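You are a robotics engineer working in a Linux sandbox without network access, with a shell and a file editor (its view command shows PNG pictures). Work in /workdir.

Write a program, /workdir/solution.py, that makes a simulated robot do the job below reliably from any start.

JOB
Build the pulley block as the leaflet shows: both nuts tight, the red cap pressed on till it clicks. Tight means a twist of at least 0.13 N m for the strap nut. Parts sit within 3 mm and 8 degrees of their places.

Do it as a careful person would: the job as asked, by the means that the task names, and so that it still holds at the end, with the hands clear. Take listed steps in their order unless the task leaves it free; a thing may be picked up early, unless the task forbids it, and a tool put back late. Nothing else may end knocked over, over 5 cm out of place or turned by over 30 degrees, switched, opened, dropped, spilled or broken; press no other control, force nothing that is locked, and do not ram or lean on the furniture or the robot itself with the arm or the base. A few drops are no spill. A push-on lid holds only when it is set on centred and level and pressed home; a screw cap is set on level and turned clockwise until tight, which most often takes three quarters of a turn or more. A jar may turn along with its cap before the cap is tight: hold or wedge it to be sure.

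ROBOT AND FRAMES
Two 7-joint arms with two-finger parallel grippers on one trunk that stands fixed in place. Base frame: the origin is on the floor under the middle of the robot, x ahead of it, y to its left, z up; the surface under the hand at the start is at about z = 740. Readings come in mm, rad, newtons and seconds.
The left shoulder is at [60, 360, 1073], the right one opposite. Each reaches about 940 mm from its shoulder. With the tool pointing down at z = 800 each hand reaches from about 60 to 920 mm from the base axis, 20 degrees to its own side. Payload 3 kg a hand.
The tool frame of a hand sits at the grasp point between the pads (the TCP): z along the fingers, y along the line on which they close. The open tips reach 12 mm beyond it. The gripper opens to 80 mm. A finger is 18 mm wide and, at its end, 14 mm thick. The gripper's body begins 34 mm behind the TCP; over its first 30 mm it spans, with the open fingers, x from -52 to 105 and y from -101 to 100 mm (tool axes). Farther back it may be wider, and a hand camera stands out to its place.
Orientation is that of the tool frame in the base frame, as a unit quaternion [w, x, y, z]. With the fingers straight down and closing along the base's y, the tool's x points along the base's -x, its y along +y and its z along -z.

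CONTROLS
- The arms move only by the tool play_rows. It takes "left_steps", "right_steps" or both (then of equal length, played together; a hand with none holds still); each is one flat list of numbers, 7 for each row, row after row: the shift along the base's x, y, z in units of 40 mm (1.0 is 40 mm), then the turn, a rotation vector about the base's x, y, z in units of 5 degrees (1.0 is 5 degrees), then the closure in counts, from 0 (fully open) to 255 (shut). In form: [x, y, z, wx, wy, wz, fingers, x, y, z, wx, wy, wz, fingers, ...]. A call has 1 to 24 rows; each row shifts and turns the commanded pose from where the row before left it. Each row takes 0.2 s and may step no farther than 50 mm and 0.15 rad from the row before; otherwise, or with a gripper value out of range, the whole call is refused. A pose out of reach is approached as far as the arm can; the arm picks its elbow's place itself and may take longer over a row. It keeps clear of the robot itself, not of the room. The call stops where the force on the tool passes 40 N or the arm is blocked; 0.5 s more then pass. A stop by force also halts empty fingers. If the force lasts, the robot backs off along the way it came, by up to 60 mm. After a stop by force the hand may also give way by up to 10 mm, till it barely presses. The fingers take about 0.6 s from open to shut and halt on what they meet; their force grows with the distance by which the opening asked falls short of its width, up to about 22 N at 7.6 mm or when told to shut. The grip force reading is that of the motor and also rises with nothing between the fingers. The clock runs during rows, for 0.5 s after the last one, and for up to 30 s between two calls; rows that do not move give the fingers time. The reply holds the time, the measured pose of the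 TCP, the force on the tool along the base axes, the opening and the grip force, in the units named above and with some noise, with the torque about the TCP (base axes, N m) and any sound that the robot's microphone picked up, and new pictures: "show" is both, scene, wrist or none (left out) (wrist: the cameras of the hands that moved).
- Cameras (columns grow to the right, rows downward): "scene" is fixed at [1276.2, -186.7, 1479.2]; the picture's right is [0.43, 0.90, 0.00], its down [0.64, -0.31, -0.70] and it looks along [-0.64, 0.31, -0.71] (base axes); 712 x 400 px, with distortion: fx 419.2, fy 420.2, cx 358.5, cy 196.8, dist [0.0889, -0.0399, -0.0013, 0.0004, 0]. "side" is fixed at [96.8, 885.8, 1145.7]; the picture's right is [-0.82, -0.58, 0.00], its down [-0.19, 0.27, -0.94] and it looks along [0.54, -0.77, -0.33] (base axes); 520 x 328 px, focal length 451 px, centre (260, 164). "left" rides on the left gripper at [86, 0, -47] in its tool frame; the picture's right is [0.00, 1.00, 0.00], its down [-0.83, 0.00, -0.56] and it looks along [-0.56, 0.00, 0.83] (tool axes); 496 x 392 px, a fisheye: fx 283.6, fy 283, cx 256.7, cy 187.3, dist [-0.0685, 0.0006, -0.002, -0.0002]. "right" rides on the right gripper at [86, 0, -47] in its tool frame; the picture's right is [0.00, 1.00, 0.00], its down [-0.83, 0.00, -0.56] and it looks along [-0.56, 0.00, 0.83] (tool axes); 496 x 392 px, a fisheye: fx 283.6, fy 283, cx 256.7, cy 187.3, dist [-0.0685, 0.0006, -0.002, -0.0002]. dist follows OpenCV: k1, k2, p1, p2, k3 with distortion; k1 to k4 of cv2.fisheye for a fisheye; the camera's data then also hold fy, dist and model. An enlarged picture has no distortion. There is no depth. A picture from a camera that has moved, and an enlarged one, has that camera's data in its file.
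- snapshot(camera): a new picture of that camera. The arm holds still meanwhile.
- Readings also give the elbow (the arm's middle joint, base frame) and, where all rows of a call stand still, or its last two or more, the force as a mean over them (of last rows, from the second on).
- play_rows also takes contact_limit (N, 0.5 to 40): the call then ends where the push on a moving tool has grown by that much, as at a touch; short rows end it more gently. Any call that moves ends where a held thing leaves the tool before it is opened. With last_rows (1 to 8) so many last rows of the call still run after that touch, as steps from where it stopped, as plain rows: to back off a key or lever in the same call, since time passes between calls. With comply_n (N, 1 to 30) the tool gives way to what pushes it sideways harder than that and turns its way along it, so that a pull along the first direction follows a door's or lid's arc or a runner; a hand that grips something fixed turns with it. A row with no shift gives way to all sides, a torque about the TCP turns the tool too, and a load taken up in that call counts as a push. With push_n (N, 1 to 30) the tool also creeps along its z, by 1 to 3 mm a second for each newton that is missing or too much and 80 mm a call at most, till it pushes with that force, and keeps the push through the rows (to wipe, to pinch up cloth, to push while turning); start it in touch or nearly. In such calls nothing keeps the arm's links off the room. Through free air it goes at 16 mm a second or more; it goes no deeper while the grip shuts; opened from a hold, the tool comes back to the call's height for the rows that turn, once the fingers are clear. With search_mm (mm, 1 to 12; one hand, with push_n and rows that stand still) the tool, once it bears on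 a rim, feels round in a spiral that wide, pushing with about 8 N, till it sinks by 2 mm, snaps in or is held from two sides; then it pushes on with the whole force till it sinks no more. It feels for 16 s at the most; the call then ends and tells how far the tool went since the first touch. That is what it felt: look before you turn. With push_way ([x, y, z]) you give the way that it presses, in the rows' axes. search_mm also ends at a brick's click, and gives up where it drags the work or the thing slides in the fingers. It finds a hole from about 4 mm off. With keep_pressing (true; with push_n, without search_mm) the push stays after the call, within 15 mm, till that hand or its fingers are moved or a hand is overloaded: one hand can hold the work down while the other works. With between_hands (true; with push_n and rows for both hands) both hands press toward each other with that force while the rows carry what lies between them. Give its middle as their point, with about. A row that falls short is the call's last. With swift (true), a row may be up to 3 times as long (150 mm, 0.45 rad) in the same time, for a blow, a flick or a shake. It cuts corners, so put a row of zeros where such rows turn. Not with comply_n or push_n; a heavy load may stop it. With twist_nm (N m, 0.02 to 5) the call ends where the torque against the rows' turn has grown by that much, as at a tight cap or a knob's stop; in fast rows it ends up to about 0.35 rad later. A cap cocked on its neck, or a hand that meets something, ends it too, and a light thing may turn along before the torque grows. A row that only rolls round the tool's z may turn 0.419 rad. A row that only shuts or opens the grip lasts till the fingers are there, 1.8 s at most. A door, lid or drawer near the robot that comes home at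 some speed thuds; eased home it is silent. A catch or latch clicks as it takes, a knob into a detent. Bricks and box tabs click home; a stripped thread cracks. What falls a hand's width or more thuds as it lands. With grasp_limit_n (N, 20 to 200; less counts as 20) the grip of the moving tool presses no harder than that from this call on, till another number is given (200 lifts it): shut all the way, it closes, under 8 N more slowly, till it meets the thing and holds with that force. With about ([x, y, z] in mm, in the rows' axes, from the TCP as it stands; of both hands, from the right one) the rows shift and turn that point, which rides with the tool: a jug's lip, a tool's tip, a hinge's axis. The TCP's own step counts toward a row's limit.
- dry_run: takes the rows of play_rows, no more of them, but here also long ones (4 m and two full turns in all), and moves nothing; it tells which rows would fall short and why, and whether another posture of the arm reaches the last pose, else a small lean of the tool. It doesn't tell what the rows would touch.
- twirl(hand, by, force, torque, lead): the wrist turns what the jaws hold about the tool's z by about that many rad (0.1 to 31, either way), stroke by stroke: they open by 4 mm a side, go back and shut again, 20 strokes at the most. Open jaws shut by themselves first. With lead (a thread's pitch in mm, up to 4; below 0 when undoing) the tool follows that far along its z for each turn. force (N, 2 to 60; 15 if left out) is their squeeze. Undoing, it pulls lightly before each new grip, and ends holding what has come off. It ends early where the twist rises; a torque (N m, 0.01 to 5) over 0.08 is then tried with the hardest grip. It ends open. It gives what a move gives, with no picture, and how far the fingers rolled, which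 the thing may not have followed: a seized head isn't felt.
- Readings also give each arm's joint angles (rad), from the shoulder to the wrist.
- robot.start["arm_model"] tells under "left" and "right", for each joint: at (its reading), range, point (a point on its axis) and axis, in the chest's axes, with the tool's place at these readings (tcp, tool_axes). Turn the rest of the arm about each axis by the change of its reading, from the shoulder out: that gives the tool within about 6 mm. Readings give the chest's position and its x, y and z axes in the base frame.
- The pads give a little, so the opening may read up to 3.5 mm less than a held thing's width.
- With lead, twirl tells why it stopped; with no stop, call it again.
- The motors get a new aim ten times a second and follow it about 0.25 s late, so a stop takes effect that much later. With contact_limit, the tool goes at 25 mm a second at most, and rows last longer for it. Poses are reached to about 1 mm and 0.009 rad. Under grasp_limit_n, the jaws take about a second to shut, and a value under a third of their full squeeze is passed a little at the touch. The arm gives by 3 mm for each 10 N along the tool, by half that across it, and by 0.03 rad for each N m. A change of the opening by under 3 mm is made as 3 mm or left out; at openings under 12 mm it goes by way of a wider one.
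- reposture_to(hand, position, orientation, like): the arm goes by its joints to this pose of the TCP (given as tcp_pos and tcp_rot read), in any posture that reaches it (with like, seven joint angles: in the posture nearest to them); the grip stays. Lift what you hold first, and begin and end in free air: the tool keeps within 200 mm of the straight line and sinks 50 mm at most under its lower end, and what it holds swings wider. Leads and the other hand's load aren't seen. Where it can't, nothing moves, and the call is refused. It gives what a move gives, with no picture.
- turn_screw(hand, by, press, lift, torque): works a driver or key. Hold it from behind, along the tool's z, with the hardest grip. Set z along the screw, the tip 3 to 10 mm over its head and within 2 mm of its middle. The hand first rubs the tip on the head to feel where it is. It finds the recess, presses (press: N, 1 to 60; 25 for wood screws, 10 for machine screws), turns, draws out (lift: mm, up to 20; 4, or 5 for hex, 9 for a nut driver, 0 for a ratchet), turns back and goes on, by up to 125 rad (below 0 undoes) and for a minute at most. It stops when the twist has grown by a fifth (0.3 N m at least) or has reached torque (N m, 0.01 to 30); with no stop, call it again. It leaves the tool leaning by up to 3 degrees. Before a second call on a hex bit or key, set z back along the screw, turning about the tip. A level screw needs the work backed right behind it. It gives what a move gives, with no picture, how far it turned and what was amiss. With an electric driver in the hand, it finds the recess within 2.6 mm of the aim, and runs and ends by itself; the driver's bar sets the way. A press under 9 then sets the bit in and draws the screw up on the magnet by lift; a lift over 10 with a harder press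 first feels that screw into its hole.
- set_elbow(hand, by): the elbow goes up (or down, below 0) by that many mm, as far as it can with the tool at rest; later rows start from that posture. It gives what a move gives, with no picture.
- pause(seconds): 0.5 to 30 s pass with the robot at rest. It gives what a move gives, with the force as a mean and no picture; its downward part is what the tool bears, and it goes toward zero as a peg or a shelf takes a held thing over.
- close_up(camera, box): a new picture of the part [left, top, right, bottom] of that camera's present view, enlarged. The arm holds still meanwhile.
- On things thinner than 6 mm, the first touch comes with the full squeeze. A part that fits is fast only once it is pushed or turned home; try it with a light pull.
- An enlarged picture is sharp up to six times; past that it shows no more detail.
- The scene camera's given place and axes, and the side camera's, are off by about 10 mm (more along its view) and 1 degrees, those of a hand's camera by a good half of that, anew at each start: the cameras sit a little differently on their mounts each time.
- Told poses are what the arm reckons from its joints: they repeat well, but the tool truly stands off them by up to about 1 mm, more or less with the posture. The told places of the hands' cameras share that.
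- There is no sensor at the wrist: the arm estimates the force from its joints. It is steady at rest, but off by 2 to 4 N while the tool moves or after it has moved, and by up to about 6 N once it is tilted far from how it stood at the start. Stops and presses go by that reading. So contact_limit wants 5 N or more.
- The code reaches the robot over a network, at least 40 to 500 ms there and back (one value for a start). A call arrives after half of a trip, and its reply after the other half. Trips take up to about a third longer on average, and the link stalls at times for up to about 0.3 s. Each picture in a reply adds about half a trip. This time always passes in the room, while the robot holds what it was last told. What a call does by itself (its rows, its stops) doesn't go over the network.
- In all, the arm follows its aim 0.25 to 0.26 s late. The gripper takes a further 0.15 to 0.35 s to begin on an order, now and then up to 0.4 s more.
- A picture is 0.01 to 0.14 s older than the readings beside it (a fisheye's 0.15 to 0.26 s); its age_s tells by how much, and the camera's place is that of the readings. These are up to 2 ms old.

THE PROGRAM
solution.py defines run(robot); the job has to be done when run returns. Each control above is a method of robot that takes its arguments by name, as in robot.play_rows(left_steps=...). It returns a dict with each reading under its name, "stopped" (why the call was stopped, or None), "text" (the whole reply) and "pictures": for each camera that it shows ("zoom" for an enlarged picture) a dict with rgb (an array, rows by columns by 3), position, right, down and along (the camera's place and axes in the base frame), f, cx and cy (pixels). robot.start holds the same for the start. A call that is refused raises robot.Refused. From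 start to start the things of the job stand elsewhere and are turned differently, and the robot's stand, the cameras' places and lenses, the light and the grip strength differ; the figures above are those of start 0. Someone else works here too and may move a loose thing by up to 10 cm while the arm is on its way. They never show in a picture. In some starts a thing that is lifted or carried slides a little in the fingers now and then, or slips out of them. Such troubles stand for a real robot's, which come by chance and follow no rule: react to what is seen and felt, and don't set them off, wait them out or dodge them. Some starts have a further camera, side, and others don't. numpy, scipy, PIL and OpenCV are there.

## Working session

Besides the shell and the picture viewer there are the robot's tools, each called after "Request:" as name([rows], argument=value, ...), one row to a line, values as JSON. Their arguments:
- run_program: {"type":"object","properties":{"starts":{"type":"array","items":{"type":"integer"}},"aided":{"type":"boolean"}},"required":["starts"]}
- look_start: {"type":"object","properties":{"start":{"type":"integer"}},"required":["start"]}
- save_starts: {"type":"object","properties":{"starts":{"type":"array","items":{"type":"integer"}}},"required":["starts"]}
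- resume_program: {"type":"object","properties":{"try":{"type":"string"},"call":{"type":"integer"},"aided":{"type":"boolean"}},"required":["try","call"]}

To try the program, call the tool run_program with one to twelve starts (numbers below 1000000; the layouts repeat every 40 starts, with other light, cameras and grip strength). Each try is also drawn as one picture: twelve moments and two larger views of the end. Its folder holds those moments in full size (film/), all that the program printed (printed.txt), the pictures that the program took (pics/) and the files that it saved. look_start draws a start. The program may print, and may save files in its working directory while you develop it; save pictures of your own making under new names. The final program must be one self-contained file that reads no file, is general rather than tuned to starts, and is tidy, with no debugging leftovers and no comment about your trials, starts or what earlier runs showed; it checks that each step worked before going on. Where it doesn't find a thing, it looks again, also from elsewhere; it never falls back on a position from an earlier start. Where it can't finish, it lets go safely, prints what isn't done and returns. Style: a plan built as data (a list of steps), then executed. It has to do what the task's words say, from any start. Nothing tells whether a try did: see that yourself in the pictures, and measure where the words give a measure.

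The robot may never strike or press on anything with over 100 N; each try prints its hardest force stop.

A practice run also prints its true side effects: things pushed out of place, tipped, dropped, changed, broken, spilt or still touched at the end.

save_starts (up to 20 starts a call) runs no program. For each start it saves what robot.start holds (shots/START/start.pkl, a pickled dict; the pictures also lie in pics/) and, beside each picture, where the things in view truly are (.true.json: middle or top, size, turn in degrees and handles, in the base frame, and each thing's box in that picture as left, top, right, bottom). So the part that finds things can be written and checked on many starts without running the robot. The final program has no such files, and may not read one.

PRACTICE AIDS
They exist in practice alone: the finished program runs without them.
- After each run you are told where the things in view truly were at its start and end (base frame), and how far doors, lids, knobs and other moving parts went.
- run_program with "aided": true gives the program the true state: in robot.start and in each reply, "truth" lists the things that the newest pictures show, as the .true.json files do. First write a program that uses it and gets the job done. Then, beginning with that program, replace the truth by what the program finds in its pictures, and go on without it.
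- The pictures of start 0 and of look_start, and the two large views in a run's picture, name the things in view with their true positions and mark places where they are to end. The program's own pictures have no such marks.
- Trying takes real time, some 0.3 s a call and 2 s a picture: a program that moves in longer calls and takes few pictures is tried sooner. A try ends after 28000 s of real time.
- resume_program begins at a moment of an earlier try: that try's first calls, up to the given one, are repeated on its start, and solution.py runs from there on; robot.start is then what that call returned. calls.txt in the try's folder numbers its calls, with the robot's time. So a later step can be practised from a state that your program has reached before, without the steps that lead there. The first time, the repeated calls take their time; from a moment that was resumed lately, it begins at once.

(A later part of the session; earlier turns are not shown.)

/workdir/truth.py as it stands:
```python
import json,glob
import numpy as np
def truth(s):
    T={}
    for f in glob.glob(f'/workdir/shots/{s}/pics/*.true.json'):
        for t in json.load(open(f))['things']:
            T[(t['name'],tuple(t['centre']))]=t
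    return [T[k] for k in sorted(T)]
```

```bash
cd /workdir && cat src/e_arm.py src/f_bench.py
```

```text
# ---------------------------------------------------------------- the arms

OPENING = 80.0
REACH = 718.0  # from the shoulder to the wrist
CAMERA = pose((85, 0, -48), np.array([[0, 1, 0], [-0.827, 0, -0.562], [-0.562, 0, 0.827]]).T)
# Boxes in the tool frame as ranges of x, |y| and z; those of a finger count y from its pad.
FINGER = np.array([[-9, 9, 0, 14.5, -5.5, 12], [-9.5, 9.5, 4, 20, -14, -5.5], [-10.5, 10.5, 9, 26, -34, -14]])
BODY = np.array([[-20, 20, -101, 101, -50, -34], [-24, 24, -101, 101, -75, -50], [-32, 32, -101, 101, -108, -75],
                 [-52, -20, -17, 17, -82, -44], [75, 112, -14, 14, -85, -46], [20, 90, -6, 6, -100, -66],
                 [-55, 90, -55, 55, -160, -108]])


def hand_gap(points, width):
    """The distance from points in the tool frame to the hand."""
    boxes = np.vstack([FINGER + np.array([0, 0, 1, 1, 0, 0]) * width / 2, BODY])
    p = np.stack([points[..., 0], np.abs(points[..., 1]), points[..., 2]], -1)[..., None, :]
    out = np.maximum(boxes[:, 0::2] - p, p - boxes[:, 1::2])
    return (np.linalg.norm(np.maximum(out, 0), axis=-1) + np.minimum(out.max(-1), 0)).min(-1)


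class Link:
    """The robot and its latest readings."""

    def __init__(self, robot):
        self.robot, self.readings = robot, dict(robot.start)

    def call(self, control, **arguments):
        reply = getattr(self.robot, control)(**arguments)
        self.readings.update(reply)
        return reply


class Arm:
    """One arm. Rows add up on the commanded pose, which is kept in aim."""

    def __init__(self, link, side):
        self.link, self.side = link, side
        self.sign = 1 if side == "left" else -1
        chest = np.array(link.readings["chest position"], float)
        self.shoulder = chest + link.robot.start["arm_model"][side]["point"][0] @ np.array(link.readings["chest axes"])
        self.lens = link.robot.start["pictures"][side]
        self.home = pose((400, 500 * self.sign, 1000), hand_turn())
        self.aim, self.opening, self.mount = self.tool, OPENING, np.eye(4)

    def reading(self, name):
        return np.array(self.link.readings[f"{self.side}_{name}"], float)

    @property
    def tool(self):
        return pose(self.reading("tcp_pos"), Rotation.from_quat(np.roll(self.reading("tcp_rot"), -1)).as_matrix())

    @property
    def width(self):
        return float(self.reading("width"))

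    def joints(self, T):
        """Where the last two joints stand for a pose, or for a stack of poses."""
        along = T[..., :3, 2]
        last = T[..., :3, 3] - 207 * along
        back = self.shoulder - last
        return last, last + 88 * unit(back - along * (back * along).sum(-1, keepdims=True))

    def stretch(self, T):
        return np.linalg.norm(self.joints(T)[1] - self.shoulder, axis=-1)

    def winding(self, T):
        """How far the last joint is turned from the middle of its range."""
        return wrap(heading(np.einsum("...ji,...j->...i", T[..., :3, :3], self.shoulder - T[..., :3, 3])) + 45 * self.sign)

    def reaches(self, T):
        level = np.abs(T[..., 2, 1]) < 0.37
        return (self.stretch(T) < REACH) & (np.abs(self.winding(T)) < 165) & (lean(T) < 50) & level

    def nearest(self, T):
        """T, drawn toward the shoulder till it is in reach."""
        for _ in range(100):
            if self.stretch(T) < REACH + 3:
                break
            T = shifted(T, 3 * unit((self.shoulder - T[:3, 3]) * [1, 1, 0]))
        return T

    def wrist(self, T):
        """The tool's lean as a rotation vector, and its yaw counted the way round that the last joint allows."""
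        tip = swing(-UP, T[:3, 2])
        near = heading(T[:3, 3] - self.shoulder) - 45 * self.sign + self.winding(T)
        return rotvec(tip), near + wrap(heading(-tip.T @ T[:3, 0]) - near)

    def between(self, start, end, stride=45.0, turn=7.5):
        """Poses from start to end, in steps of at most stride mm and turn degrees."""
        (lean_a, yaw_a), (lean_b, yaw_b) = self.wrist(start), self.wrist(end)
        shift = end[:3, 3] - start[:3, 3]
        degrees = np.hypot(np.degrees(np.linalg.norm(lean_b - lean_a)), yaw_b - yaw_a)
        count = int(np.ceil(max(np.linalg.norm(shift) / stride, degrees / turn, 1e-6)))
        return [pose(start[:3, 3] + share * shift, Rotation.from_rotvec(lean_a + share * (lean_b - lean_a)).as_matrix()
                     @ hand_turn(yaw_a + share * (yaw_b - yaw_a))) for share in np.arange(1, count + 1) / count]

    def steps(self, start, poses):
        closure = round(255 * (1 - self.opening / OPENING))
        rows = [[*(b[:3, 3] - a[:3, 3]) / 40, *np.degrees(rotvec(b[:3, :3] @ a[:3, :3].T)) / 5, closure]
                for a, b in zip([start, *poses], poses)]
        return {f"{self.side}_steps": [float(number) for row in rows for number in row]}

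    def play(self, poses, **options):
        """Plays these poses as rows, and ends early at a stop."""
        for first in range(0, len(poses), 24):
            some = poses[first:first + 24]
            reply = self.link.call("play_rows", **self.steps(self.aim, some), **options)
            self.aim = some[-1]
            if reply["stopped"] or "out of reach" in reply["text"]:
                self.aim = self.tool
                break
        return reply

    def settle(self, share=0.4):
        """In free air the tool rests round the commanded pose, so its readings correct the aim kept here."""
        tool = self.tool
        error = np.r_[tool[:3, 3] - self.aim[:3, 3], rotvec(tool[:3, :3] @ self.aim[:3, :3].T)]
        self.aim = tool if np.linalg.norm(error[:3]) > 4 else twisted(self.aim, share * error)

    def move(self, *targets, stride=45.0, **options):
        """Goes through these poses, with a halt at each; upright stretches go more slowly."""
        poses = []
        for start, end in zip([self.aim, *targets], targets):
            upright = np.linalg.norm((end - start)[:2, 3]) < 8
            line = self.between(start, end, min(stride, 25) if upright else stride)
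            poses += [self.nearest(T) for T in line + [end] * (1 if end is targets[-1] else 2)]
        reply = self.play(poses, **options)
        if not options:
            self.settle()
        return reply

    def grip(self, opening, **options):
        self.opening = float(np.clip(opening, 0, OPENING))
        return self.play([self.aim], **options)

    def hider(self, solids):
        return occluder(solids, self.tool, self.width)

    def look(self, point, radius):
        """An enlarged view of the ball with this radius round point."""
        wide = View(self.lens)
        wide.pose = self.tool @ CAMERA @ self.mount
        across = swing(UP, point - wide.eye)[:, :2].T
        turns = np.linspace(0, 2 * np.pi, 12)
        pixels = wide.project(point + radius * np.c_[np.cos(turns), np.sin(turns)] @ across)
        box = np.clip([pixels.min(0), pixels.max(0)], 0, wide.size - 1).ravel()
        reply = self.link.call("close_up", camera=self.side, box=[int(round(edge)) for edge in box])
        return View(reply["pictures"]["zoom"], self.mount)



# ---------------------------------------------------------------- the bench

KNOWN = np.array([[-195.0, -500.0], [195.0, 530.0]])  # the part of the table that is searched, in the mat's frame


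@dataclass(eq=False)
class Part:
    name: str
    pose: np.ndarray
    seen_by: tuple = ()  # the arms that have had a close look at it just now

    @property
    def kind(self):
        return KINDS[self.name]

    @property
    def shape(self):
        return self.kind.shape

    @property
    def middle(self):
        return carry(self.pose, self.shape.middle)

    @property
    def tilt(self):
        return angle(UP, self.pose[:3, 2])

    def plain(self):
        """The same part with its frame turned, as far as its symmetry allows, to z up and y level."""
        R = self.pose[:3, :3]
        if self.kind.flips and R[2, 2] < 0:
            R = R @ about((1, 0, 0), 180)
        if self.kind.round:
            tilt = angle(UP, R[:, 2])
            R = about(UP, heading(R[:, 2]) if 3 < tilt < 177 else 0) @ about((0, 1, 0), tilt)
        return Part(self.name, pose(self.middle - R @ self.shape.middle, R))


class Bench:
    """What is known of the things on the table."""

    def __init__(self, mat):
        self.mat, self.base = mat, mat @ QUARTER
        self.loose, self.built, self.shunned = [], [], []

    def missing(self):
        wanted = Counter(step.name for step in PLAN[len(self.built):])
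        return wanted - Counter(part.name for part in self.loose)

    def stack(self, steps=None):
        placed = [(KINDS[step.name].shape, self.base @ step.place) for step in (self.built if steps is None else steps)]
        return [(JIG, self.mat @ QUARTER), (FOOT, self.base), (PINS, self.base), *placed]

    def scattered(self, without=None):
        return [(part.shape, part.pose) for part in self.loose if part is not without]

    def solids(self, without=None):
        return self.stack() + self.scattered(without)

    def around(self, part):
        """The solids near enough to hide some of a part."""
        return [(shape, T) for shape, T in self.solids(without=part)
                if np.linalg.norm(carry(T, shape.middle) - part.middle) < shape.radius + part.shape.radius + 40]

    def taken(self, point):
        return any(shape.gap(carry(inverse(T), point)) < 4 for shape, T in self.scattered())

    def hulls(self, solids):
        """Convex bunches of points for the rests and these solids."""
        rests = [carry(self.mat, list(itertools.product((x - a, x + a), (y - b, y + b), (0, height))))
                 for x, y, a, b, height in RESTS]
        return rests + [carry(T, hull) for shape, T in solids for hull in shape.hulls]

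    def floor(self, points):
        """The height of the mat or the table under these points."""
        beside = (np.abs(carry(inverse(self.mat), points)[..., :2]) > MAT_HALF).any(-1)
        return MAT_TOP - MAT_THICKNESS * beside


def occluder(solids, tool=None, width=0.0):
    """A test for the points that these solids, or a hand at the pose tool, hide from an eye."""
    steps = np.r_[0.3, 1, 2, 3.5, 5:130:2.5][:, None]

    def hidden(eye, points):
        rays = points[:, None] + unit(eye - points)[:, None] * steps
        hit = np.zeros(rays.shape[:2], bool)
        for shape, T in solids:
            local = carry(inverse(T), rays)
            near = ((local > shape.low) & (local < shape.high)).all(-1)
            if near.any():
                hit[near] |= shape.gap(local[near]) < -0.1
        if tool is not None:
            local = carry(inverse(tool), rays)
            near = (np.abs(local[..., 0]) < 25) & (local[..., 2] < 14)
            hit[near] |= hand_gap(local[near], width) < 1
        return hit.any(1)

    return hidden
```

```bash
cd /workdir && cat src/g_finding.py src/h_terrain.py
```

```text
# ---------------------------------------------------------------- finding things

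SURE = 0.6  # the score from which a part counts as recognised


def greenness(colours):
    logs = np.log(colours.astype(np.float32) + 10)
    return logs[..., 1] - logs[..., 0]


def find_mat(views):
    """The pose of the mat, and how well a green patch of its size fills it (1 at best)."""
    cell, best = 5.0, (None, -1.0)
    flat = np.dstack(np.meshgrid(np.arange(150, 1250, cell), np.arange(-800, 800, cell), 0)).reshape(320, -1, 3)
    for yaw in np.arange(-30, 31, 1.5):
        grid = carry(pose((0, 0, MAT_TOP), about(UP, yaw)), flat)
        green = [np.where(view.inside(view.project(grid)), np.clip(8 * greenness(view.colours(grid)), -1, 1), np.nan)
                 for view in views]
        filled = cv2.blur(np.nan_to_num(np.fmax.reduce(green)), tuple(int(2 * half / cell) for half in MAT_HALF))
        at = np.unravel_index(filled.argmax(), filled.shape)
        best = max(best, (pose(grid[at], about(UP, yaw)), float(filled[at])), key=lambda item: item[1])
    return best


def silhouette(view, hulls):
    mask = np.zeros(view.size[::-1], np.uint8)
    for hull in hulls:
        pixels = view.project(hull)
        if view.inside(pixels, -100).any():
            outline = cv2.convexHull(np.clip(pixels, -2000, 2000).astype(np.int32))
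            cv2.fillConvexPoly(mask, outline, 1)
            cv2.polylines(mask, [outline], True, 1, int(3 * view.scale(hull.mean(0))) + 1)
    return mask > 0


def knots(view, bench):
    """Where edges of all directions crowd that no known thing explains: (strength, view, pixel)."""
    scale = view.scale(view.ground(view.size[None] / 2, MAT_TOP)[0])
    sure, way = view.ridges()
    bare = cv2.erode(np.uint8(cv2.GaussianBlur(greenness(view.rgb), (0, 0), 1) > 0.1), np.ones((5, 5))) > 0
    sure = sure * ((sure > 0.35) & ~bare & ~silhouette(view, bench.hulls(bench.solids())))
    spread = cv2.GaussianBlur(np.dstack([sure, sure * np.cos(2 * way), sure * np.sin(2 * way)]), (0, 0), 5 * scale)
    crowd = scale * (spread[..., 0] - np.hypot(spread[..., 1], spread[..., 2]))
    pixels = np.argwhere((crowd > 0.08) & (crowd >= cv2.dilate(crowd, np.ones((21, 21)))))[:, ::-1]
    x, y = carry(inverse(bench.mat), view.ground(pixels, MAT_TOP))[:, :2].T
    on_leaflet = (x > LEAFLET[0, 3] + 5) & (np.abs(y) < LEAFLET_SIZE[0] + 0.25 * (x - LEAFLET[0, 3]) + 15)
    margin = np.minimum(pixels, view.size - pixels).min(1) / scale
    keep = (margin > 8) & (x > KNOWN[0, 0] - 20) & ~on_leaflet
    view.forget()
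    return [(crowd[pixel[1], pixel[0]] * min(1, room / 40), view, pixel) for pixel, room in zip(pixels[keep], margin[keep])]


def resting_poses(kind, point, floor):
    """The ways in which a part may lie with its middle over point."""
    poses = []
    for tilt in kind.rests:
        step = 10 if tilt == 90 or not kind.round else 45 if tilt % 180 else 360
        for yaw in range(0, 180 if kind.flips and tilt % 90 == 0 and not kind.shape.middle[0] > 1 else 360, step):
            R = about(UP, yaw) @ about((0, 1, 0), tilt)
            poses.append(pose([*(point - R @ kind.shape.middle)[:2], floor - (kind.shape.skin @ R[2]).min()], R))
    return poses


def colour_fits(view, part, hidden=None):
    inner = carry(part.pose, part.shape.skin + 0.12 * (part.shape.middle - part.shape.skin))
    shown = ~hidden(view.eye, inner) if hidden else np.ones(len(inner), bool)
    if not shown.any():
        return False
    red, green, blue = np.median(view.colours(inner[shown][None])[0], 0) + 5
    return {"red": red > 1.8 * green,
            "teak": 1.1 * green < red < 2.4 * green,
            "brass": blue < (0.9 if green > 170 else 0.66) * red and 0.9 * green < red < 2.1 * green,
            "pale": blue > 0.55 * red and 0.8 * green < red < 1.45 * green,
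            "black": blue > 0.33 * red and red < 1.7 * green and green < 130}[part.kind.colour]


def grounded(view, part, bench, reach):
    """A part's distance is the least sure thing in one view, so one that all but rests on the floor is put on it."""
    part = part.plain()
    if part.kind.round and abs(wrap(part.tilt, 90)) < 5.5:
        R = about(UP, heading(part.pose[:3, 1]) - 90) @ about((0, 1, 0), 90 * round(part.tilt / 90))
        part = Part(part.name, pose(part.middle - R @ part.shape.middle, R))
    slides = np.arange(-reach, reach, 0.2)[:, None] * unit(part.middle - view.eye)
    skins = carry(part.pose, part.shape.skin) + slides[:, None]
    slides = slides[np.abs((skins[..., 2] - bench.floor(skins)).min(1)) < 0.15]
    if part.kind.flat or not len(slides):
        return part
    return Part(part.name, shifted(part.pose, min(slides, key=np.linalg.norm)))


def match(view, name, guesses, reach, spread, hidden=None):
    """The part fitted to the view from the best of these guesses, and its score."""
    shape = KINDS[name].shape
    grain = shape.radius / 25 if reach > 8 else 0.35
    found = spot(view, shape, guesses, reach, hidden, grain)
    if not found or found[0][0] < 0.25:
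        return 0.0, Part(name, guesses[0])
    _, T, shift = found[0]
    widths = [width for width in (2, 1.4, 1, 0.7, 0.5, 0.35) if width < 1.2 * grain + 0.3]
    fit = fit_edges([view], shape, slid(view, T, carry(T, shape.middle), shift), spread, hidden=hidden, widths=widths)
    part = Part(name, fit.pose)
    points, pixels, _ = model_edges(view, shape, fit.pose)
    shown = (view.inside(pixels) & ~(hidden(view.eye, points) if hidden else np.False_)).mean()
    return fit.support - 0.8 * (1 - shown) ** 1.5 - 0.25 * (not colour_fits(view, part, hidden)), part


def identify(view, point, bench, names):
    """The part that best explains the edges round this point, and its score."""
    floor, found = float(bench.floor(point)), []
    behind = np.linalg.norm(point - bench.base[:3, 3]) < 130
    hidden = occluder(bench.stack()) if behind else None
    for name in names:
        kind = KINDS[name]
        found.append(match(view, name, resting_poses(kind, point, floor), kind.shape.radius + 2, [3, 3, 4, 4, 4, 8], hidden))
    # A piece of a larger thing may look like a small one, so among the sure ones the larger wins.
    return max(found, key=lambda item: item[0] + (item[0] > SURE) * item[1].shape.radius / 100)


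def recognise(views, bench):
    """Adds the missing parts that the views show to the bench; returns the places of what stays unexplained."""
    queue = sorted((knot for view in views for knot in knots(view, bench)), key=lambda knot: -knot[0])
    doubts, last = [], None
    while queue and bench.missing():
        _, view, pixel = queue.pop(0)
        point = view.ground(pixel[None], bench.floor(view.ground(pixel[None], MAT_TOP + 7)[0]) + 7)[0]
        near = [other for _, place, other in doubts if np.linalg.norm(point - place) < 18]
        if view in near or len(near) > 1 or bench.taken(point):
            continue
        if last not in (None, view):
            last.forget()
        last, (score, part) = view, identify(view, point, bench, sorted({step.name for step in PLAN[len(bench.built):]}))
        part = grounded(view, part, bench, 6)
        if score > SURE and part.name in bench.missing() and not any(overlap(part, other) for other in bench.loose):
            bench.loose.append(part)
            hulls = [carry(part.pose, hull) for hull in part.shape.hulls]
            masks = {other: silhouette(other, hulls) for other in views}
            queue = [knot for knot in [(0, view, pixel)] + queue if not masks[knot[1]][knot[2][1], knot[2][0]]]
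        else:
            doubts.append((score, part.middle if score > 0.45 else point, view))
    places = []
    for _, point, _ in sorted(doubts, key=lambda doubt: -doubt[0]):
        if not bench.taken(point) and all(np.linalg.norm(point - other) > 25 for other in places):
            places.append(point)
    return places


def overlap(a, b):
    return min(one.shape.gap(carry(inverse(one.pose) @ other.pose, other.shape.skin)).min()
               for one, other in ((a, b), (b, a))) < -2.5 or np.linalg.norm(a.middle - b.middle) < 10



# ---------------------------------------------------------------- keeping clear


def surface(boxes, spacing):
    """Points on the open faces of boxes in the tool frame, but for those that face the wrist."""
    points = []
    for box in boxes:
        axes = [np.linspace(low, high, int(np.ceil((high - low) / spacing)) + 1) for low, high in box.reshape(3, 2)]
        grid = np.stack(np.meshgrid(*axes), -1).reshape(-1, 3)
        points.append(grid[(grid[:, :2] == box[0:4:2]).any(1) | (grid == box[1::2]).any(1)])
    ahead = np.vstack(points)[:, None] + [0, 0, 0.5]
    covered = ((ahead > boxes[:, 0::2]) & (ahead < boxes[:, 1::2])).all(2).any(1)
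    return np.vstack(points)[~covered].astype(np.float32)


BODY_POINTS = np.vstack([surface(BODY[:-1], 8.1), surface(BODY[-1:], 19)])


@functools.lru_cache(64)
def finger_points(narrow, wide):
    """Points on what the fingers sweep between two openings."""
    one = surface(FINGER + np.array([0, 0, narrow, wide, 0, 0]) / 2, 4.6)
    return np.vstack([one, one * np.float32([1, -1, 1])])


class Terrain:
    """A height map of the bench in the mat's frame, grown by a margin for the fingers, the hand and the wrist."""
    CELL, CORNER, SIZE = 1.5, (-330, -600), (480, 820)
    MARGINS = {"fingers": (1.5, 1), "near fingers": (4.5, 0), "hand": (3, 3), "near hand": (9, 7), "wrist": (55, 50)}

    def __init__(self, bench, solids, target=None, margin=(0, 0)):
        """The target is no obstacle to the fingers."""
        self.to_cells = np.diag([1 / self.CELL] * 2 + [1, 1]) @ inverse(bench.mat @ pose([*self.CORNER, -MAT_TOP]))
        y, x = (self.CORNER[k] + self.CELL * np.ogrid[:self.SIZE[1], :self.SIZE[0]][1 - k] for k in (1, 0))
        table = MAT_TOP - MAT_THICKNESS
        ground = np.where((np.abs(x) < MAT_HALF[0]) & (np.abs(y) < MAT_HALF[1]), MAT_TOP, table)
        slope = np.clip((x - LEAFLET[0, 3]) / LEAFLET[0, 2], 0, LEAFLET_SIZE[1]) * LEAFLET[2, 2]
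        ground = np.maximum(ground, table + slope * (np.abs(y) < LEAFLET_SIZE[0] + 3)).astype(np.float32)
        bare = self.raised(ground, bench.hulls(solids))
        whole = self.raised(bare, [carry(target.pose, hull) for hull in target.shape.hulls]) if target else bare
        self.maps = {}
        for level, (aside, above) in self.MARGINS.items():
            kernel = np.ones([2 * round((aside + margin[0]) / self.CELL) + 1] * 2, np.uint8)
            self.maps[level] = cv2.dilate(bare if "fingers" in level else whole, kernel) + above + margin[1]

    def raised(self, heights, hulls):
        tops = np.zeros_like(heights)
        for hull in sorted(hulls, key=lambda hull: hull[:, 2].max()):
            outline = cv2.convexHull(np.round(carry(self.to_cells, hull)[:, :2]).astype(np.int32))
            cv2.fillConvexPoly(tops, outline, float(hull[:, 2].max()))
        return np.maximum(heights, tops)

    def rise(self, level, points, poses=np.eye(4)[None]):
        """How far points, carried by each of a stack of poses, have to rise to be clear; below zero if they are."""
        if not len(poses):
            return np.zeros(0)
        rows, points = np.float32(self.to_cells @ poses), np.float32(np.c_[points, np.ones(len(points))].T)
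        x, y, z = (rows[:, k] @ points for k in range(3))
        return (cv2.remap(self.maps[level], x, y, cv2.INTER_NEAREST, borderMode=cv2.BORDER_REPLICATE) - z).max(1)

    def lift(self, arm, poses, narrow, wide, near=""):
        """The same for the arm, its fingers moving between two openings."""
        last, wrist = arm.joints(poses)
        links = [last] + [wrist + share * (arm.shoulder - wrist) for share in (0, 0.12, 0.24)]
        return np.max([self.rise(near + "fingers", finger_points(narrow, wide), poses),
                       self.rise(near + "hand", BODY_POINTS, poses),
                       *(self.rise("wrist", [[0, 0, 0]], shifted(poses, link - poses[:, :3, 3])) for link in links)], 0)
```

```bash
cd /workdir && cat src/i_planning.py
```

```text
# ---------------------------------------------------------------- planning a move

PAD_DEPTH = 7.0  # how far beyond the TCP the pads hold a part
RELAY_COST = 20.0


@dataclass
class Move:
    """An arm takes a part at pick and lets it go at put, from where it comes to rest at goal."""
    arm: Arm
    part: Part
    grip: Grip
    pick: np.ndarray
    frame: np.ndarray  # the part's pose, turned within its symmetry so that it is carried onto goal
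    put: np.ndarray
    goal: np.ndarray
    cost: float
    final: bool = True

    def outcome(self):
        """The part as it lies after it has been put down on the mat."""
        part = Part(self.part.name, self.goal).plain()
        if part.kind.round and part.tilt < 45:
            return Part(part.name, pose([*part.middle[:2], MAT_TOP]))
        return part


@functools.cache
def grasps(kind, grip):
    """The tool's poses in a part's frame for one of its grips, and their costs."""
    yaws, pitches = ((0,), range(-180, 180, 6)) if kind.round and grip.frame[2, 2] > 0.9 else ((0, 180), range(-48, 49, 6))
    rolls = range(-9, 10, 3) if kind.flat else (0,)
    tools, costs = [], []
    for yaw, pitch, roll, off in itertools.product(yaws, pitches, rolls, (0, -3, 3, -6, 6)):
        R = hand_turn(yaw, pitch, roll)
        tool = grip.frame @ pose(R @ [-off, 0, -PAD_DEPTH], R)
        if len(kind.shape.pieces) > 1:
            skin = carry(inverse(tool), kind.shape.skin)
            if hand_gap(skin, grip.width).min() < -0.8 or hand_gap(skin, grip.opening).min() < 2:
                continue
        tools.append(tool)
        costs.append(grip.cost + abs(roll) + abs(off) / 2)
    return np.reshape(tools, (-1, 4, 4)), np.array(costs)


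def purchase(grip, held):
    """For each pose of the part in the tool, how well the pad that has less of the band holds it; 1 is enough."""
    lines = np.array([(0, y, z) for y in (-0.5, 0.5) for z in np.linspace(-0.5, 0.5, 30)]) * [0, grip.width, grip.band]
    points = carry_all(held @ grip.frame, lines)
    on_pad = (np.abs(points[..., 0]) < 8.5) & (np.abs(points[..., 2] - 3.25) < 8.75)
    return on_pad.reshape(-1, 2, 30).mean(2).min(1) * max(grip.band / 10, 1)


def alike(kind, T):
    """The poses in which a part looks as it does at T."""
    yaws = range(0, 360, 15 if kind.round else 180 if kind.flat else 360)
    return np.array([T @ pose(turn=about(UP, yaw)) @ side for yaw in yaws for side in kind.sides])


def resting(kind, spot, rest):
    """Poses in which a part may be let go at a spot of the mat so as to lie at the tilt rest, and their costs."""
    goals, costs = [], []
    tips = range(-21, 22, 7) if 90 in kind.rests else (0,)
    for yaw, tip, sign in itertools.product(range(0, 360, 30 if rest else 15), tips, (1, -1) if rest else (1,)):
        R = about(UP, yaw) @ about((0, 1, 0), sign * rest + tip)
        T = pose([*(spot - R @ kind.shape.middle)[:2], MAT_TOP - (kind.shape.skin @ R[2]).min()], R)
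        goals += [T @ side for side in kind.sides]
        costs += [(tip / 10) ** 2] * len(kind.sides)
    return np.array(goals), np.array(costs)


def cheapest(moves):
    return min(filter(None, moves), key=lambda move: move.cost, default=None)


class Planner:
    """Finds the next move of a part toward the place of a step: straight there, or by way of a spot on the mat."""

    def __init__(self, arms, bench, part, step):
        self.arms, self.bench, self.part, self.step = arms, bench, part, step
        self.solids = bench.stack(PLAN[:PLAN.index(step)]) + bench.scattered(without=part)
        self.terrain = Terrain(bench, self.solids)
        self.taken = self.picks(part, bench.stack() + bench.scattered(without=part))

    def strain(self, arm, poses):
        """The cost of the arm's posture; poses like those at which something went wrong cost more."""
        cost = (lean(poses) / 14) ** 2 + 12 * np.abs(poses[:, 2, 1]) + (arm.winding(poses) / 70) ** 2
        cost += np.maximum(arm.stretch(poses) - 695, 0) / 10
        for T in self.bench.shunned:
            similar = (poses[:, :3, :3] * T[:3, :3]).sum((1, 2)) > 2.75
            cost += 6 * (similar & (np.linalg.norm(poses[:, :3, 3] - T[:3, 3], axis=1) < 30))
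        return cost

    def picks(self, part, solids):
        """The best way to take each grasp that can be had, as rows of arm, grip, tool poses, frames and costs."""
        kind, terrain, taken, least = part.kind, Terrain(self.bench, solids, part), [], np.inf
        turned = part.pose @ np.array([pose(turn=about(UP, yaw)) for yaw in range(0, 360, 15 if kind.round else 360)])
        for grip, arm in itertools.product(sorted(kind.grips, key=lambda grip: grip.cost), self.arms):
            if grip.cost > least + 3:
                break
            tools, costs = grasps(kind, grip)
            frames = turned @ pose(grip.aside * grip.frame[:3, 1])
            every = frames[:, None] @ tools
            turn, grasp = np.nonzero(arm.reaches(every))
            poses, frames = every[turn, grasp], frames[turn]
            poses = shifted(poses, np.maximum(terrain.lift(arm, poses, grip.width, grip.opening), 0)[:, None] * UP)
            share = purchase(grip, np.linalg.inv(poses) @ frames)
            poses, frames, grasp, share = (column[share > 0.45] for column in (poses, frames, grasp, share))
            if len(poses):
                tight = terrain.lift(arm, poses, grip.width, grip.opening, "near ") > 0.5
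                costs = costs[grasp] + self.strain(arm, poses) + 5 * tight + 14 * np.maximum(1 - share, 0)
                order = np.argsort(costs)
                best = order[np.unique(grasp[order], return_index=True)[1]]
                taken.append((arm, grip, poses[best], frames[best], costs[best]))
                least = min(least, costs.min())
        return taken

    def moves(self, part, taken, goals, goal_costs, fall, most_lean=50):
        """The moves from these picks to these goals, the best first.

        The part falls where the hand cannot follow it down: fall gives the greatest height and the cost of each mm.
        """
        found = []
        for arm, grip, poses, frames, costs in taken:
            puts = goals[:, None] @ (np.linalg.inv(frames) @ poses)
            centred = np.linalg.norm(puts[..., :2, 3] - goals[:, None, :2, 3], axis=-1) < 1.5
            goal, pick = np.nonzero(arm.reaches(puts) & (lean(puts) < most_lean) & (centred | (most_lean > 5)))
            puts = puts[goal, pick]
            costs = costs[pick] + goal_costs[goal] + self.strain(arm, puts)
            some = np.argsort(costs)[:800]
            drops = np.maximum(self.terrain.lift(arm, puts[some], grip.width, grip.width + 9), 0)
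            found += [Move(arm, part, grip, poses[pick[k]], frames[pick[k]], shifted(puts[k], drop * UP), goals[goal[k]],
                           costs[k] + fall[1] * drop) for k, drop in zip(some, drops) if drop <= fall[0]]
        return sorted(found, key=lambda move: move.cost)

    def direct(self, part=None):
        """The best move straight to the pin, of the part as it lies or as it would lie."""
        taken = self.picks(part, self.solids) if part else self.taken
        part, step = part or self.part, self.step
        goals = alike(part.kind, self.bench.base @ step.place)
        fall = max(PIN_TOP - 25 - step.seat, 4), 0.1 if part.kind.round or part.kind.flat else 0.4
        return cheapest(self.moves(part, taken, goals, np.zeros(len(goals)), fall, 37 if step.action == "thread" else 2))

    def free(self, points, poses):
        """Whether the mat is bare under the points, carried by each of the poses."""
        flattened = pose((MAT_TOP + 7.5) * UP, np.diag([1, 1, 0])) @ poses
        on_mat = (self.bench.floor(carry_all(poses, points)) == MAT_TOP).all(1)
        return on_mat & (self.terrain.rise("near hand", points, flattened) < 0)

    def spots(self):
        """Free places on the mat, those first that both arms reach well."""
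        grid = self.bench.mat @ np.array([pose((x, y, 0)) for x in range(-135, 136, 15) for y in range(-315, 316, 15)])
        room = min(self.part.shape.high[1] + 10, 30) * np.linspace(-1, 1, 9)
        disc = np.array([(x, y, 0) for x in room for y in room if np.hypot(x, y) <= room[-1]])
        grid = grid[self.free(disc, grid)]
        crowded, grid = ~self.free(1.6 * disc, grid), grid[:, :3, 3]
        far = np.max([np.linalg.norm((grid - arm.shoulder)[:, :2], axis=1) for arm in self.arms], 0)
        costs = np.maximum(far, 720) + 60 * crowded + np.linalg.norm(grid - self.part.middle, axis=1) / 10
        spots = []
        for point in grid[np.argsort(costs)]:
            if all(np.linalg.norm(point - other) > 45 for other in spots):
                spots.append(point)
        return spots[:16]

    def relay(self):
        """The best move to a free spot: one from which the part goes straight on, or else one that lays it better."""
        part, shape, found = self.part, self.part.shape, []
        inner = np.vstack([shape.middle + share * (shape.skin - shape.middle) for share in (1, 0.75, 0.5, 0.25)])
        for rest, spot in itertools.product((0, 90) if part.tilt > 60 else (0,), self.spots() if self.taken else []):
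            if len(found) >= 4 or found and rest:
                break
            goals, costs = resting(part.kind, spot, rest)
            free = self.free(inner, goals)
            options = self.moves(part, self.taken, goals[free], costs[free], fall=(10 if part.kind.flat else 3, 1))
            axis = 2 if rest else 0
            turns = rest or not part.kind.round
            ways = {turns and round(heading(move.goal[:3, axis]) / 45): move for move in options[::-1]}
            for move in sorted(ways.values(), key=lambda move: move.cost)[:4]:
                move.cost, move.final = move.cost + RELAY_COST + self.onward(move.outcome()), False
                found += [move] if np.isfinite(move.cost) else []
        return cheapest(found)

    def onward(self, part):
        """The cost of going on with a part that would lie like this; a lying one wants a grasp from over its top."""
        if part.tilt < 45:
            return getattr(self.direct(part), "cost", np.inf)
        found = [np.inf]
        for _, grip, poses, frames, costs in self.picks(part, self.solids):
            over = -(poses[:, :3, 2] * frames[:, :3, 2]).sum(1)
            found += list(costs[(np.abs(over) if part.kind.flips else over) > 0.6] + RELAY_COST)
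        return min(found)

    def threatened(self):
        """Whether the growing block will make the part much harder to take than it is now."""
        now, then = (min((row[-1].min() for row in taken), default=np.inf)
                     for taken in (self.taken, self.picks(self.part, self.bench.stack(PLAN[:PLAN.index(self.step)]))))
        return then > now + 15


def next_move(arms, bench, parts, step):
    planners = [Planner(arms, bench, part, step) for part in parts]
    best = cheapest(planner.direct() for planner in planners)
    for planner in planners:
        if not best or best.final and best.cost > RELAY_COST + 12:
            best = cheapest([best, planner.relay()])
    return best
```

```bash
cd /workdir && ls dev runs && cat dev/dv.py dev/rec1.py dev/plan1.py && cat solution.py | tail -90
```

```text
dev:
M0.pkl
__pycache__
cal0.py
cal1.py
cal2.py
cals.pkl
dv.py
hand.py
lay_0.pkl
lay_1.pkl
lay_11.pkl
lay_12.pkl
lay_16.pkl
lay_22.pkl
lay_23.pkl
lay_26.pkl
lay_3.pkl
lay_30.pkl
lay_31.pkl
lay_4.pkl
lay_6.pkl
lay_8.pkl
mat.py
meas.py
plan1.py
reach.py
rec0.py
rec1.py
shapefit.py
showlog.py
xp.py

runs:
004_start0
005_start0
006_start0
007_start0
008_start0
009_start0
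010_start0
011_start0
012_start0
013_start0
014_start0
015_start0
016_start0
017_start0
018_start0
018_start3
019_start1
019_start11
019_start12
019_start16
019_start22
019_start23
019_start26
019_start30
019_start31
019_start4
019_start6
019_start8
from kit import *
import pickle
from PIL import Image
def load(run):
    L=pickle.load(open(f'/workdir/runs/{run}/log.pkl','rb')); D={}
    for tag,r in L:
        if tag and r.get('pictures'): D.setdefault(tag,[]).append(list(r['pictures'].values())[0])
    return D
def draw(view,shape,T,hidden=None,size=None,text='',shift=(0,0),crop=True):
    _,px,_=model_edges(view,shape,T,hidden); px=px+shift
    im=view.rgb.copy(); k=1.0; o=np.zeros(2)
    if size:
        if crop and len(px):
            lo,hi=px.min(0),px.max(0); c=(lo+hi)/2; r=(hi-lo).max()*0.62+3
        else: c=view.size/2; r=view.size.max()/2
        k=size/2/r; o=c-r
        im=cv2.warpAffine(im,np.array([[k,0,-o[0]*k],[0,k,-o[1]*k]]),(size,size),flags=cv2.INTER_CUBIC)
    for p in (px-o)*k: cv2.circle(im,tuple(np.round(p*16).astype(int)),14,(255,0,255),-1,cv2.LINE_AA,4)
    im=np.ascontiguousarray(im[::-1,::-1]); 
    for i,t in enumerate(text.split('\n')): cv2.putText(im,t,(3,14+15*i),0,0.45,(255,255,0),1,cv2.LINE_AA)
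    return im
def sheet(ims,cols,out='/tmp/a.png'):
    ims=list(ims)
    while len(ims)%cols: ims.append(ims[0]*0)
    Image.fromarray(np.vstack([np.hstack(ims[i:i+cols]) for i in range(0,len(ims),cols)])).save(out)
np.set_printoptions(precision=2,suppress=True,linewidth=160)
def loadviews(run):
    out=[]
    for tag,d,T,tool,w in pickle.load(open(f'/workdir/runs/{run}/views.pkl','rb')):
        v=View.__new__(View); v.__dict__=d|{'layers':None}; out.append((tag,v,T,tool,w))
    return out
def ortho(v,c,r,n=480,ax=((-1,0,0),(0,-1,0)),grid=2,label=2):
    t=(np.arange(n)-n/2+.5)*2*r/n
    P=np.array(c,float)+t[:,None,None]*np.array(ax[0])+t[None,:,None]*np.array(ax[1])
    uv=v.project(P).astype(np.float32); im=cv2.remap(v.rgb,uv,None,cv2.INTER_CUBIC)
    im=(255*(im/255.)**0.7).astype(np.uint8); ov=im.copy()
    for g in np.arange(-(r//grid)*grid,r,grid):
        x=int(round(g/(2*r)*n+n/2-.5)); cv2.line(ov,(x,0),(x,n),(0,255,255),1); cv2.line(ov,(0,x),(n,x),(0,255,255),1)
        if round(g/grid)%label==0: cv2.putText(im,'%g'%g,(x+1,10),0,.35,(255,255,255)); cv2.putText(im,'%g'%g,(1,x-1),0,.35,(255,255,255))
    return cv2.addWeighted(im,.8,ov,.2,0)
def survey_log(run):
    L=pickle.load(open(f'/workdir/runs/{run}/log.pkl','rb'))
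    M={l[1]:l[2] for l in L if l[0]=='fit'}; B={l[1]:l[3] for l in L if l[0]=='fit'}
    cal={s:[View(l[2],M[s]) for l in L if l[0]=='cal' and l[1]==s] for s in M}
    tiles=[]
    for l in L:
        if l[0]=='tile': v=View(l[2],M[l[1]]); v.side=l[1]; v.truth=l[4]; v.tool=l[3]; tiles.append(v)
    return cal,tiles,B,M,L
def survey_data(run):
    C=pickle.load(open('/workdir/dev/cals.pkl','rb'))[run]
    L=pickle.load(open(f'/workdir/runs/{run}/log.pkl','rb'))
    tiles=[]
    for l in L:
        if l[0]=='tile': v=View(l[2],C[l[1]][0]); v.side=l[1]; v.tool=l[3]; tiles.append(v)
    a,b=C['left'][1],C['right'][1]
    mat=pose([*(a[:2,3]+b[:2,3])/2,749],about(UP,(heading(a[:3,0])+heading(b[:3,0]))/2-90))
    return tiles,mat
SHAPES={k:v.shape for k,v in KINDS.items()}
from dv import *
import sys,time,kit,os
from truth import truth
NAME={'bronze bush':'bush','black spacer':'spacer','white sheave':'sheave','teak cheek':'cheek','steel strap':'strap','small becket eye':'small eye','large head eye':'large eye'}
real=kit.identify
for run in sys.argv[1:]:
    tiles,mat=survey_data(run); b=Bench(mat); log=[]
    def ident(v,px,bench,names):
        r=real(v,px,bench,names); log.append((v,px,*r)); return r
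    kit.identify=ident; t=time.time(); rest=recognise(tiles,b); t=time.time()-t
    s=int(run.split('start')[1]); errs=[]
    for x in truth(s):
        if x['name'] not in NAME: continue
        d=[(np.linalg.norm(p.middle-x['centre']),p) for p in b.loose if p.name==NAME[x['name']]]
        d,p=min(d,key=lambda a:a[0],default=(99,None))
        if d>3.5 or abs(min(x['tilt'],180-x['tilt'])-p.tilt)>4: errs.append((x['name'],x['centre'],x['tilt'],p and (p.middle-x['centre'],round(p.tilt))))
    acc=[l for l in log if l[3] and any(np.linalg.norm(l[3].middle-p.middle)<8 and p.name==l[3].name for p in b.loose)]; rej=[l for l in log if not any(l is a for a in acc)]
    print(s,'%d seeds %.0fs'%(len(log),t),dict(b.missing()),'low',sorted((round(float(l[2]),2),l[3].name) for l in acc)[:3],'rej',sorted((round(float(l[2]),2),l[3].name) for l in rej if l[3])[-2:],errs)
    print('    ',[(p.name,*(p.middle-mat[:3,3]).round().astype(int).tolist(),round(p.tilt)) for p in b.loose if p.name in('nut','cap','washer')],flush=True)
    
    sheet([draw(l[0],l[3].shape,l[3].pose,size=160,text='%s %.2f'%(l[3].name,l[2])) for l in rej if l[2]>.42]+[draw(l[0],l[3].shape,l[3].pose,size=160,text='OK %s %.2f'%(l[3].name,l[2])) for l in acc if l[2]<.66],10,f'/tmp/rec_{s}.png')
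from dv import *
import sys,time
from truth import truth
NAME={'bronze bush':'bush','black spacer':'spacer','white sheave':'sheave','teak cheek':'cheek','steel strap':'strap','small becket eye':'small eye','large head eye':'large eye'}
class R: start=pickle.load(open('/workdir/shots/0/start.pkl','rb'))
link=Link(R); arms=[Arm(link,s) for s in('left','right')]
def bench_of(s):
    T=truth(s); st=[x for x in T if 'strap' in x['name']][0]['centre']
    b=Bench(pose((st[0]-110,st[1],749)))
    try: old=[Part(n,p) for n,p in pickle.load(open(f'/workdir/dev/lay_{s}.pkl','rb'))[1]]
    except FileNotFoundError: old=[]
    for x in T:
        if x['name'] not in NAME: continue
        n=NAME[x['name']]; t=min(x['tilt'],180-x['tilt']); c=np.array(x['centre'])+[0,0,.5]
        near=[p for p in old if p.name==n and np.linalg.norm(p.middle-c)<6]
        if near and (t>3 or 'eye' in n): Rm=near[0].pose[:3,:3]
        elif n=='sheave': Rm=about(UP,90)@about((0,1,0),t)
        else: Rm=about(UP,x['yaw'])@about((0,1,0),t)
        p=Part(n,pose(c-Rm@KINDS[n].shape.middle,Rm))
        if n not in('cheek','strap'): sk=carry(p.pose,p.shape.skin); p.pose[2,3]-=(sk[:,2]-b.floor(sk)).min()
        b.loose.append(p.plain())
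    b.loose+=[p for p in old if p.name in('nut','cap','washer')]
    return b
def desc(T):
    R=T[:3,:3]; yaw=heading(R[:,1])-90; r=about(UP,-yaw)@R
    return '(%d %d %d y%d p%d r%d)'%(*T[:3,3],wrap(yaw),np.degrees(np.arctan2(r[0,2],-r[2,2])),np.degrees(np.arcsin(R[2,1])))
def text(m): return '%s %s %s->%s drop %.0f cost %.0f%s'%(m.part.name,m.arm.side[0],desc(m.pick),desc(m.put),(m.put@inverse(m.pick)@m.frame)[2,3]-m.goal[2,3],m.cost,('' if m.final else ' RELAY')+(' grip w%.0f c%.0f a%.0f'%(m.grip.width,m.grip.cost,m.grip.aside) if m.grip.cost>4.5 else ''))
if __name__=='__main__':
  verbose='-v' in sys.argv
  for s in map(int,[a for a in sys.argv[1:] if a!='-v']):
    b=bench_of(s); t=time.time(); notes=[]
    for part in list(b.loose):
        if np.linalg.norm(part.middle-b.mat[:3,3])<170:
            pl=Planner(arms,b,part,[x for x in PLAN if x.name==part.name][-1])
            if pl.threatened():
                m=pl.relay()
                if verbose or not m or part.name!='strap' or m.cost>52: notes.append('STAGE '+(text(m) if m else 'NONE '+part.name))
                if m: b.loose.remove(part); b.loose.append(m.outcome())
    for step in PLAN:
        for k in range(4):
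            parts=[p for p in b.loose if p.name==step.name] if k==0 else [part]
            if not parts: break
            m=next_move(arms,b,parts,step)
            if m is None: notes.append('NONE %s %s'%(step.name,[((p.middle-b.mat[:3,3]).round(),round(p.tilt)) for p in parts])); b.loose.remove(parts[0]); break
            if verbose or m.cost>(24 if m.final else 45): notes.append(text(m))
            b.loose.remove(m.part)
            if m.final: break
            part=m.outcome(); b.loose.append(part)
        b.built.append(step)
    [print(s,'%.0fs'%(time.time()-t),n) for n in notes]; sys.stdout.flush()
import sys; sys.path[:0]=['/workdir','/workdir/dev']
from mat import *
BASE=Shape(*PINS.pieces,[Wall([(-.6,3.5),(0,4.1),(0,9.9),(-.6,10.5)],outline=oval(63,29.5,2.56))])
SIGHT=about((0,-1,0),24)@UP
def stance(a,point,yaw,pitch,distance,floor=870):
    R=hand_turn(yaw,pitch); T=pose(point-R@(CAMERA[:3,3]+distance*SIGHT),R)
    low=min(carry(T,[[0,0,12],[112,0,-46]])[:,2]); T=shifted(T,UP*max(0,floor-low))
    while a.stretch(T)>714: T=shifted(T,3*unit((a.shoulder-T[:3,3])*[1,1,0]))
    return T
def run(robot):
    link=Link(robot); arms=[Arm(link,s) for s in('left','right')]; log=[]
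    sc,J=find_mat([View(robot.start['pictures'][k]) for k in('left','right')]); J=shifted(J,[-2,-8,0])
    park=lambda a:a.move(pose([400,500*a.sign,1000],hand_turn()))
    def look(a,tag,c,r):
        v=a.look(c,r); log.append((tag,a.side,link.readings['pictures']['zoom'],a.tool,link.readings.get('truth'))); return v
    park(arms[1])
    B=J@pose(turn=about(UP,90))
    for a in arms:
        views=[];shifts=[]
        for k,(yaw,pitch) in enumerate([(0,0),(-50,0),(-70,30),(0,30),(70,30),(50,0)]):
            c=carry(B,[0,0,45]); y0=heading(c-a.shoulder)
            a.move(stance(a,c,y0+yaw,pitch,170)); v=look(a,'cal',c,80 if k else 95)
            s,T,sh=spot(v,BASE,[B@pose(turn=about(UP,d)) for d in((0,) if k else(0,-4,4))],10 if k else 28,grain=.6)[0]
            if k==0: B=slid(v,T,c,sh); sh=sh*0
            views.append(v); shifts.append(sh); print('%.2f'%s,end=' ')
        F=fit_edges(views,BASE,B,[5,5,5,1,1,3],shifts,mount_spread=[5,5,5,.7,.7,.7],widths=(1.5,1.5,1,1,.7,.5,.35,.25))
        a.mount=F.mount; B=F.pose; print(B[:3,3],'%.1f sup %.2f mis %.2f'%(heading(B[:3,0]),F.support,F.misfit))
        log.append(('fit',a.side,F.mount,F.pose,J))
        J=pose([*B[:2,3],749])
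        ys=[y for y in(-300,-155,-10,135,280,425) if (y+J[1,3]>0)==(a.sign>0)][::a.sign]
        for i,y in enumerate(ys):
            for x in (-130,15,160)[::(-1)**i]:
                c=carry(J,[x,y,0]); a.move(stance(a,c,0,10,230)); look(a,'tile',c,98)
        park(a)
    pickle.dump(log,open('log.pkl','wb'))
```

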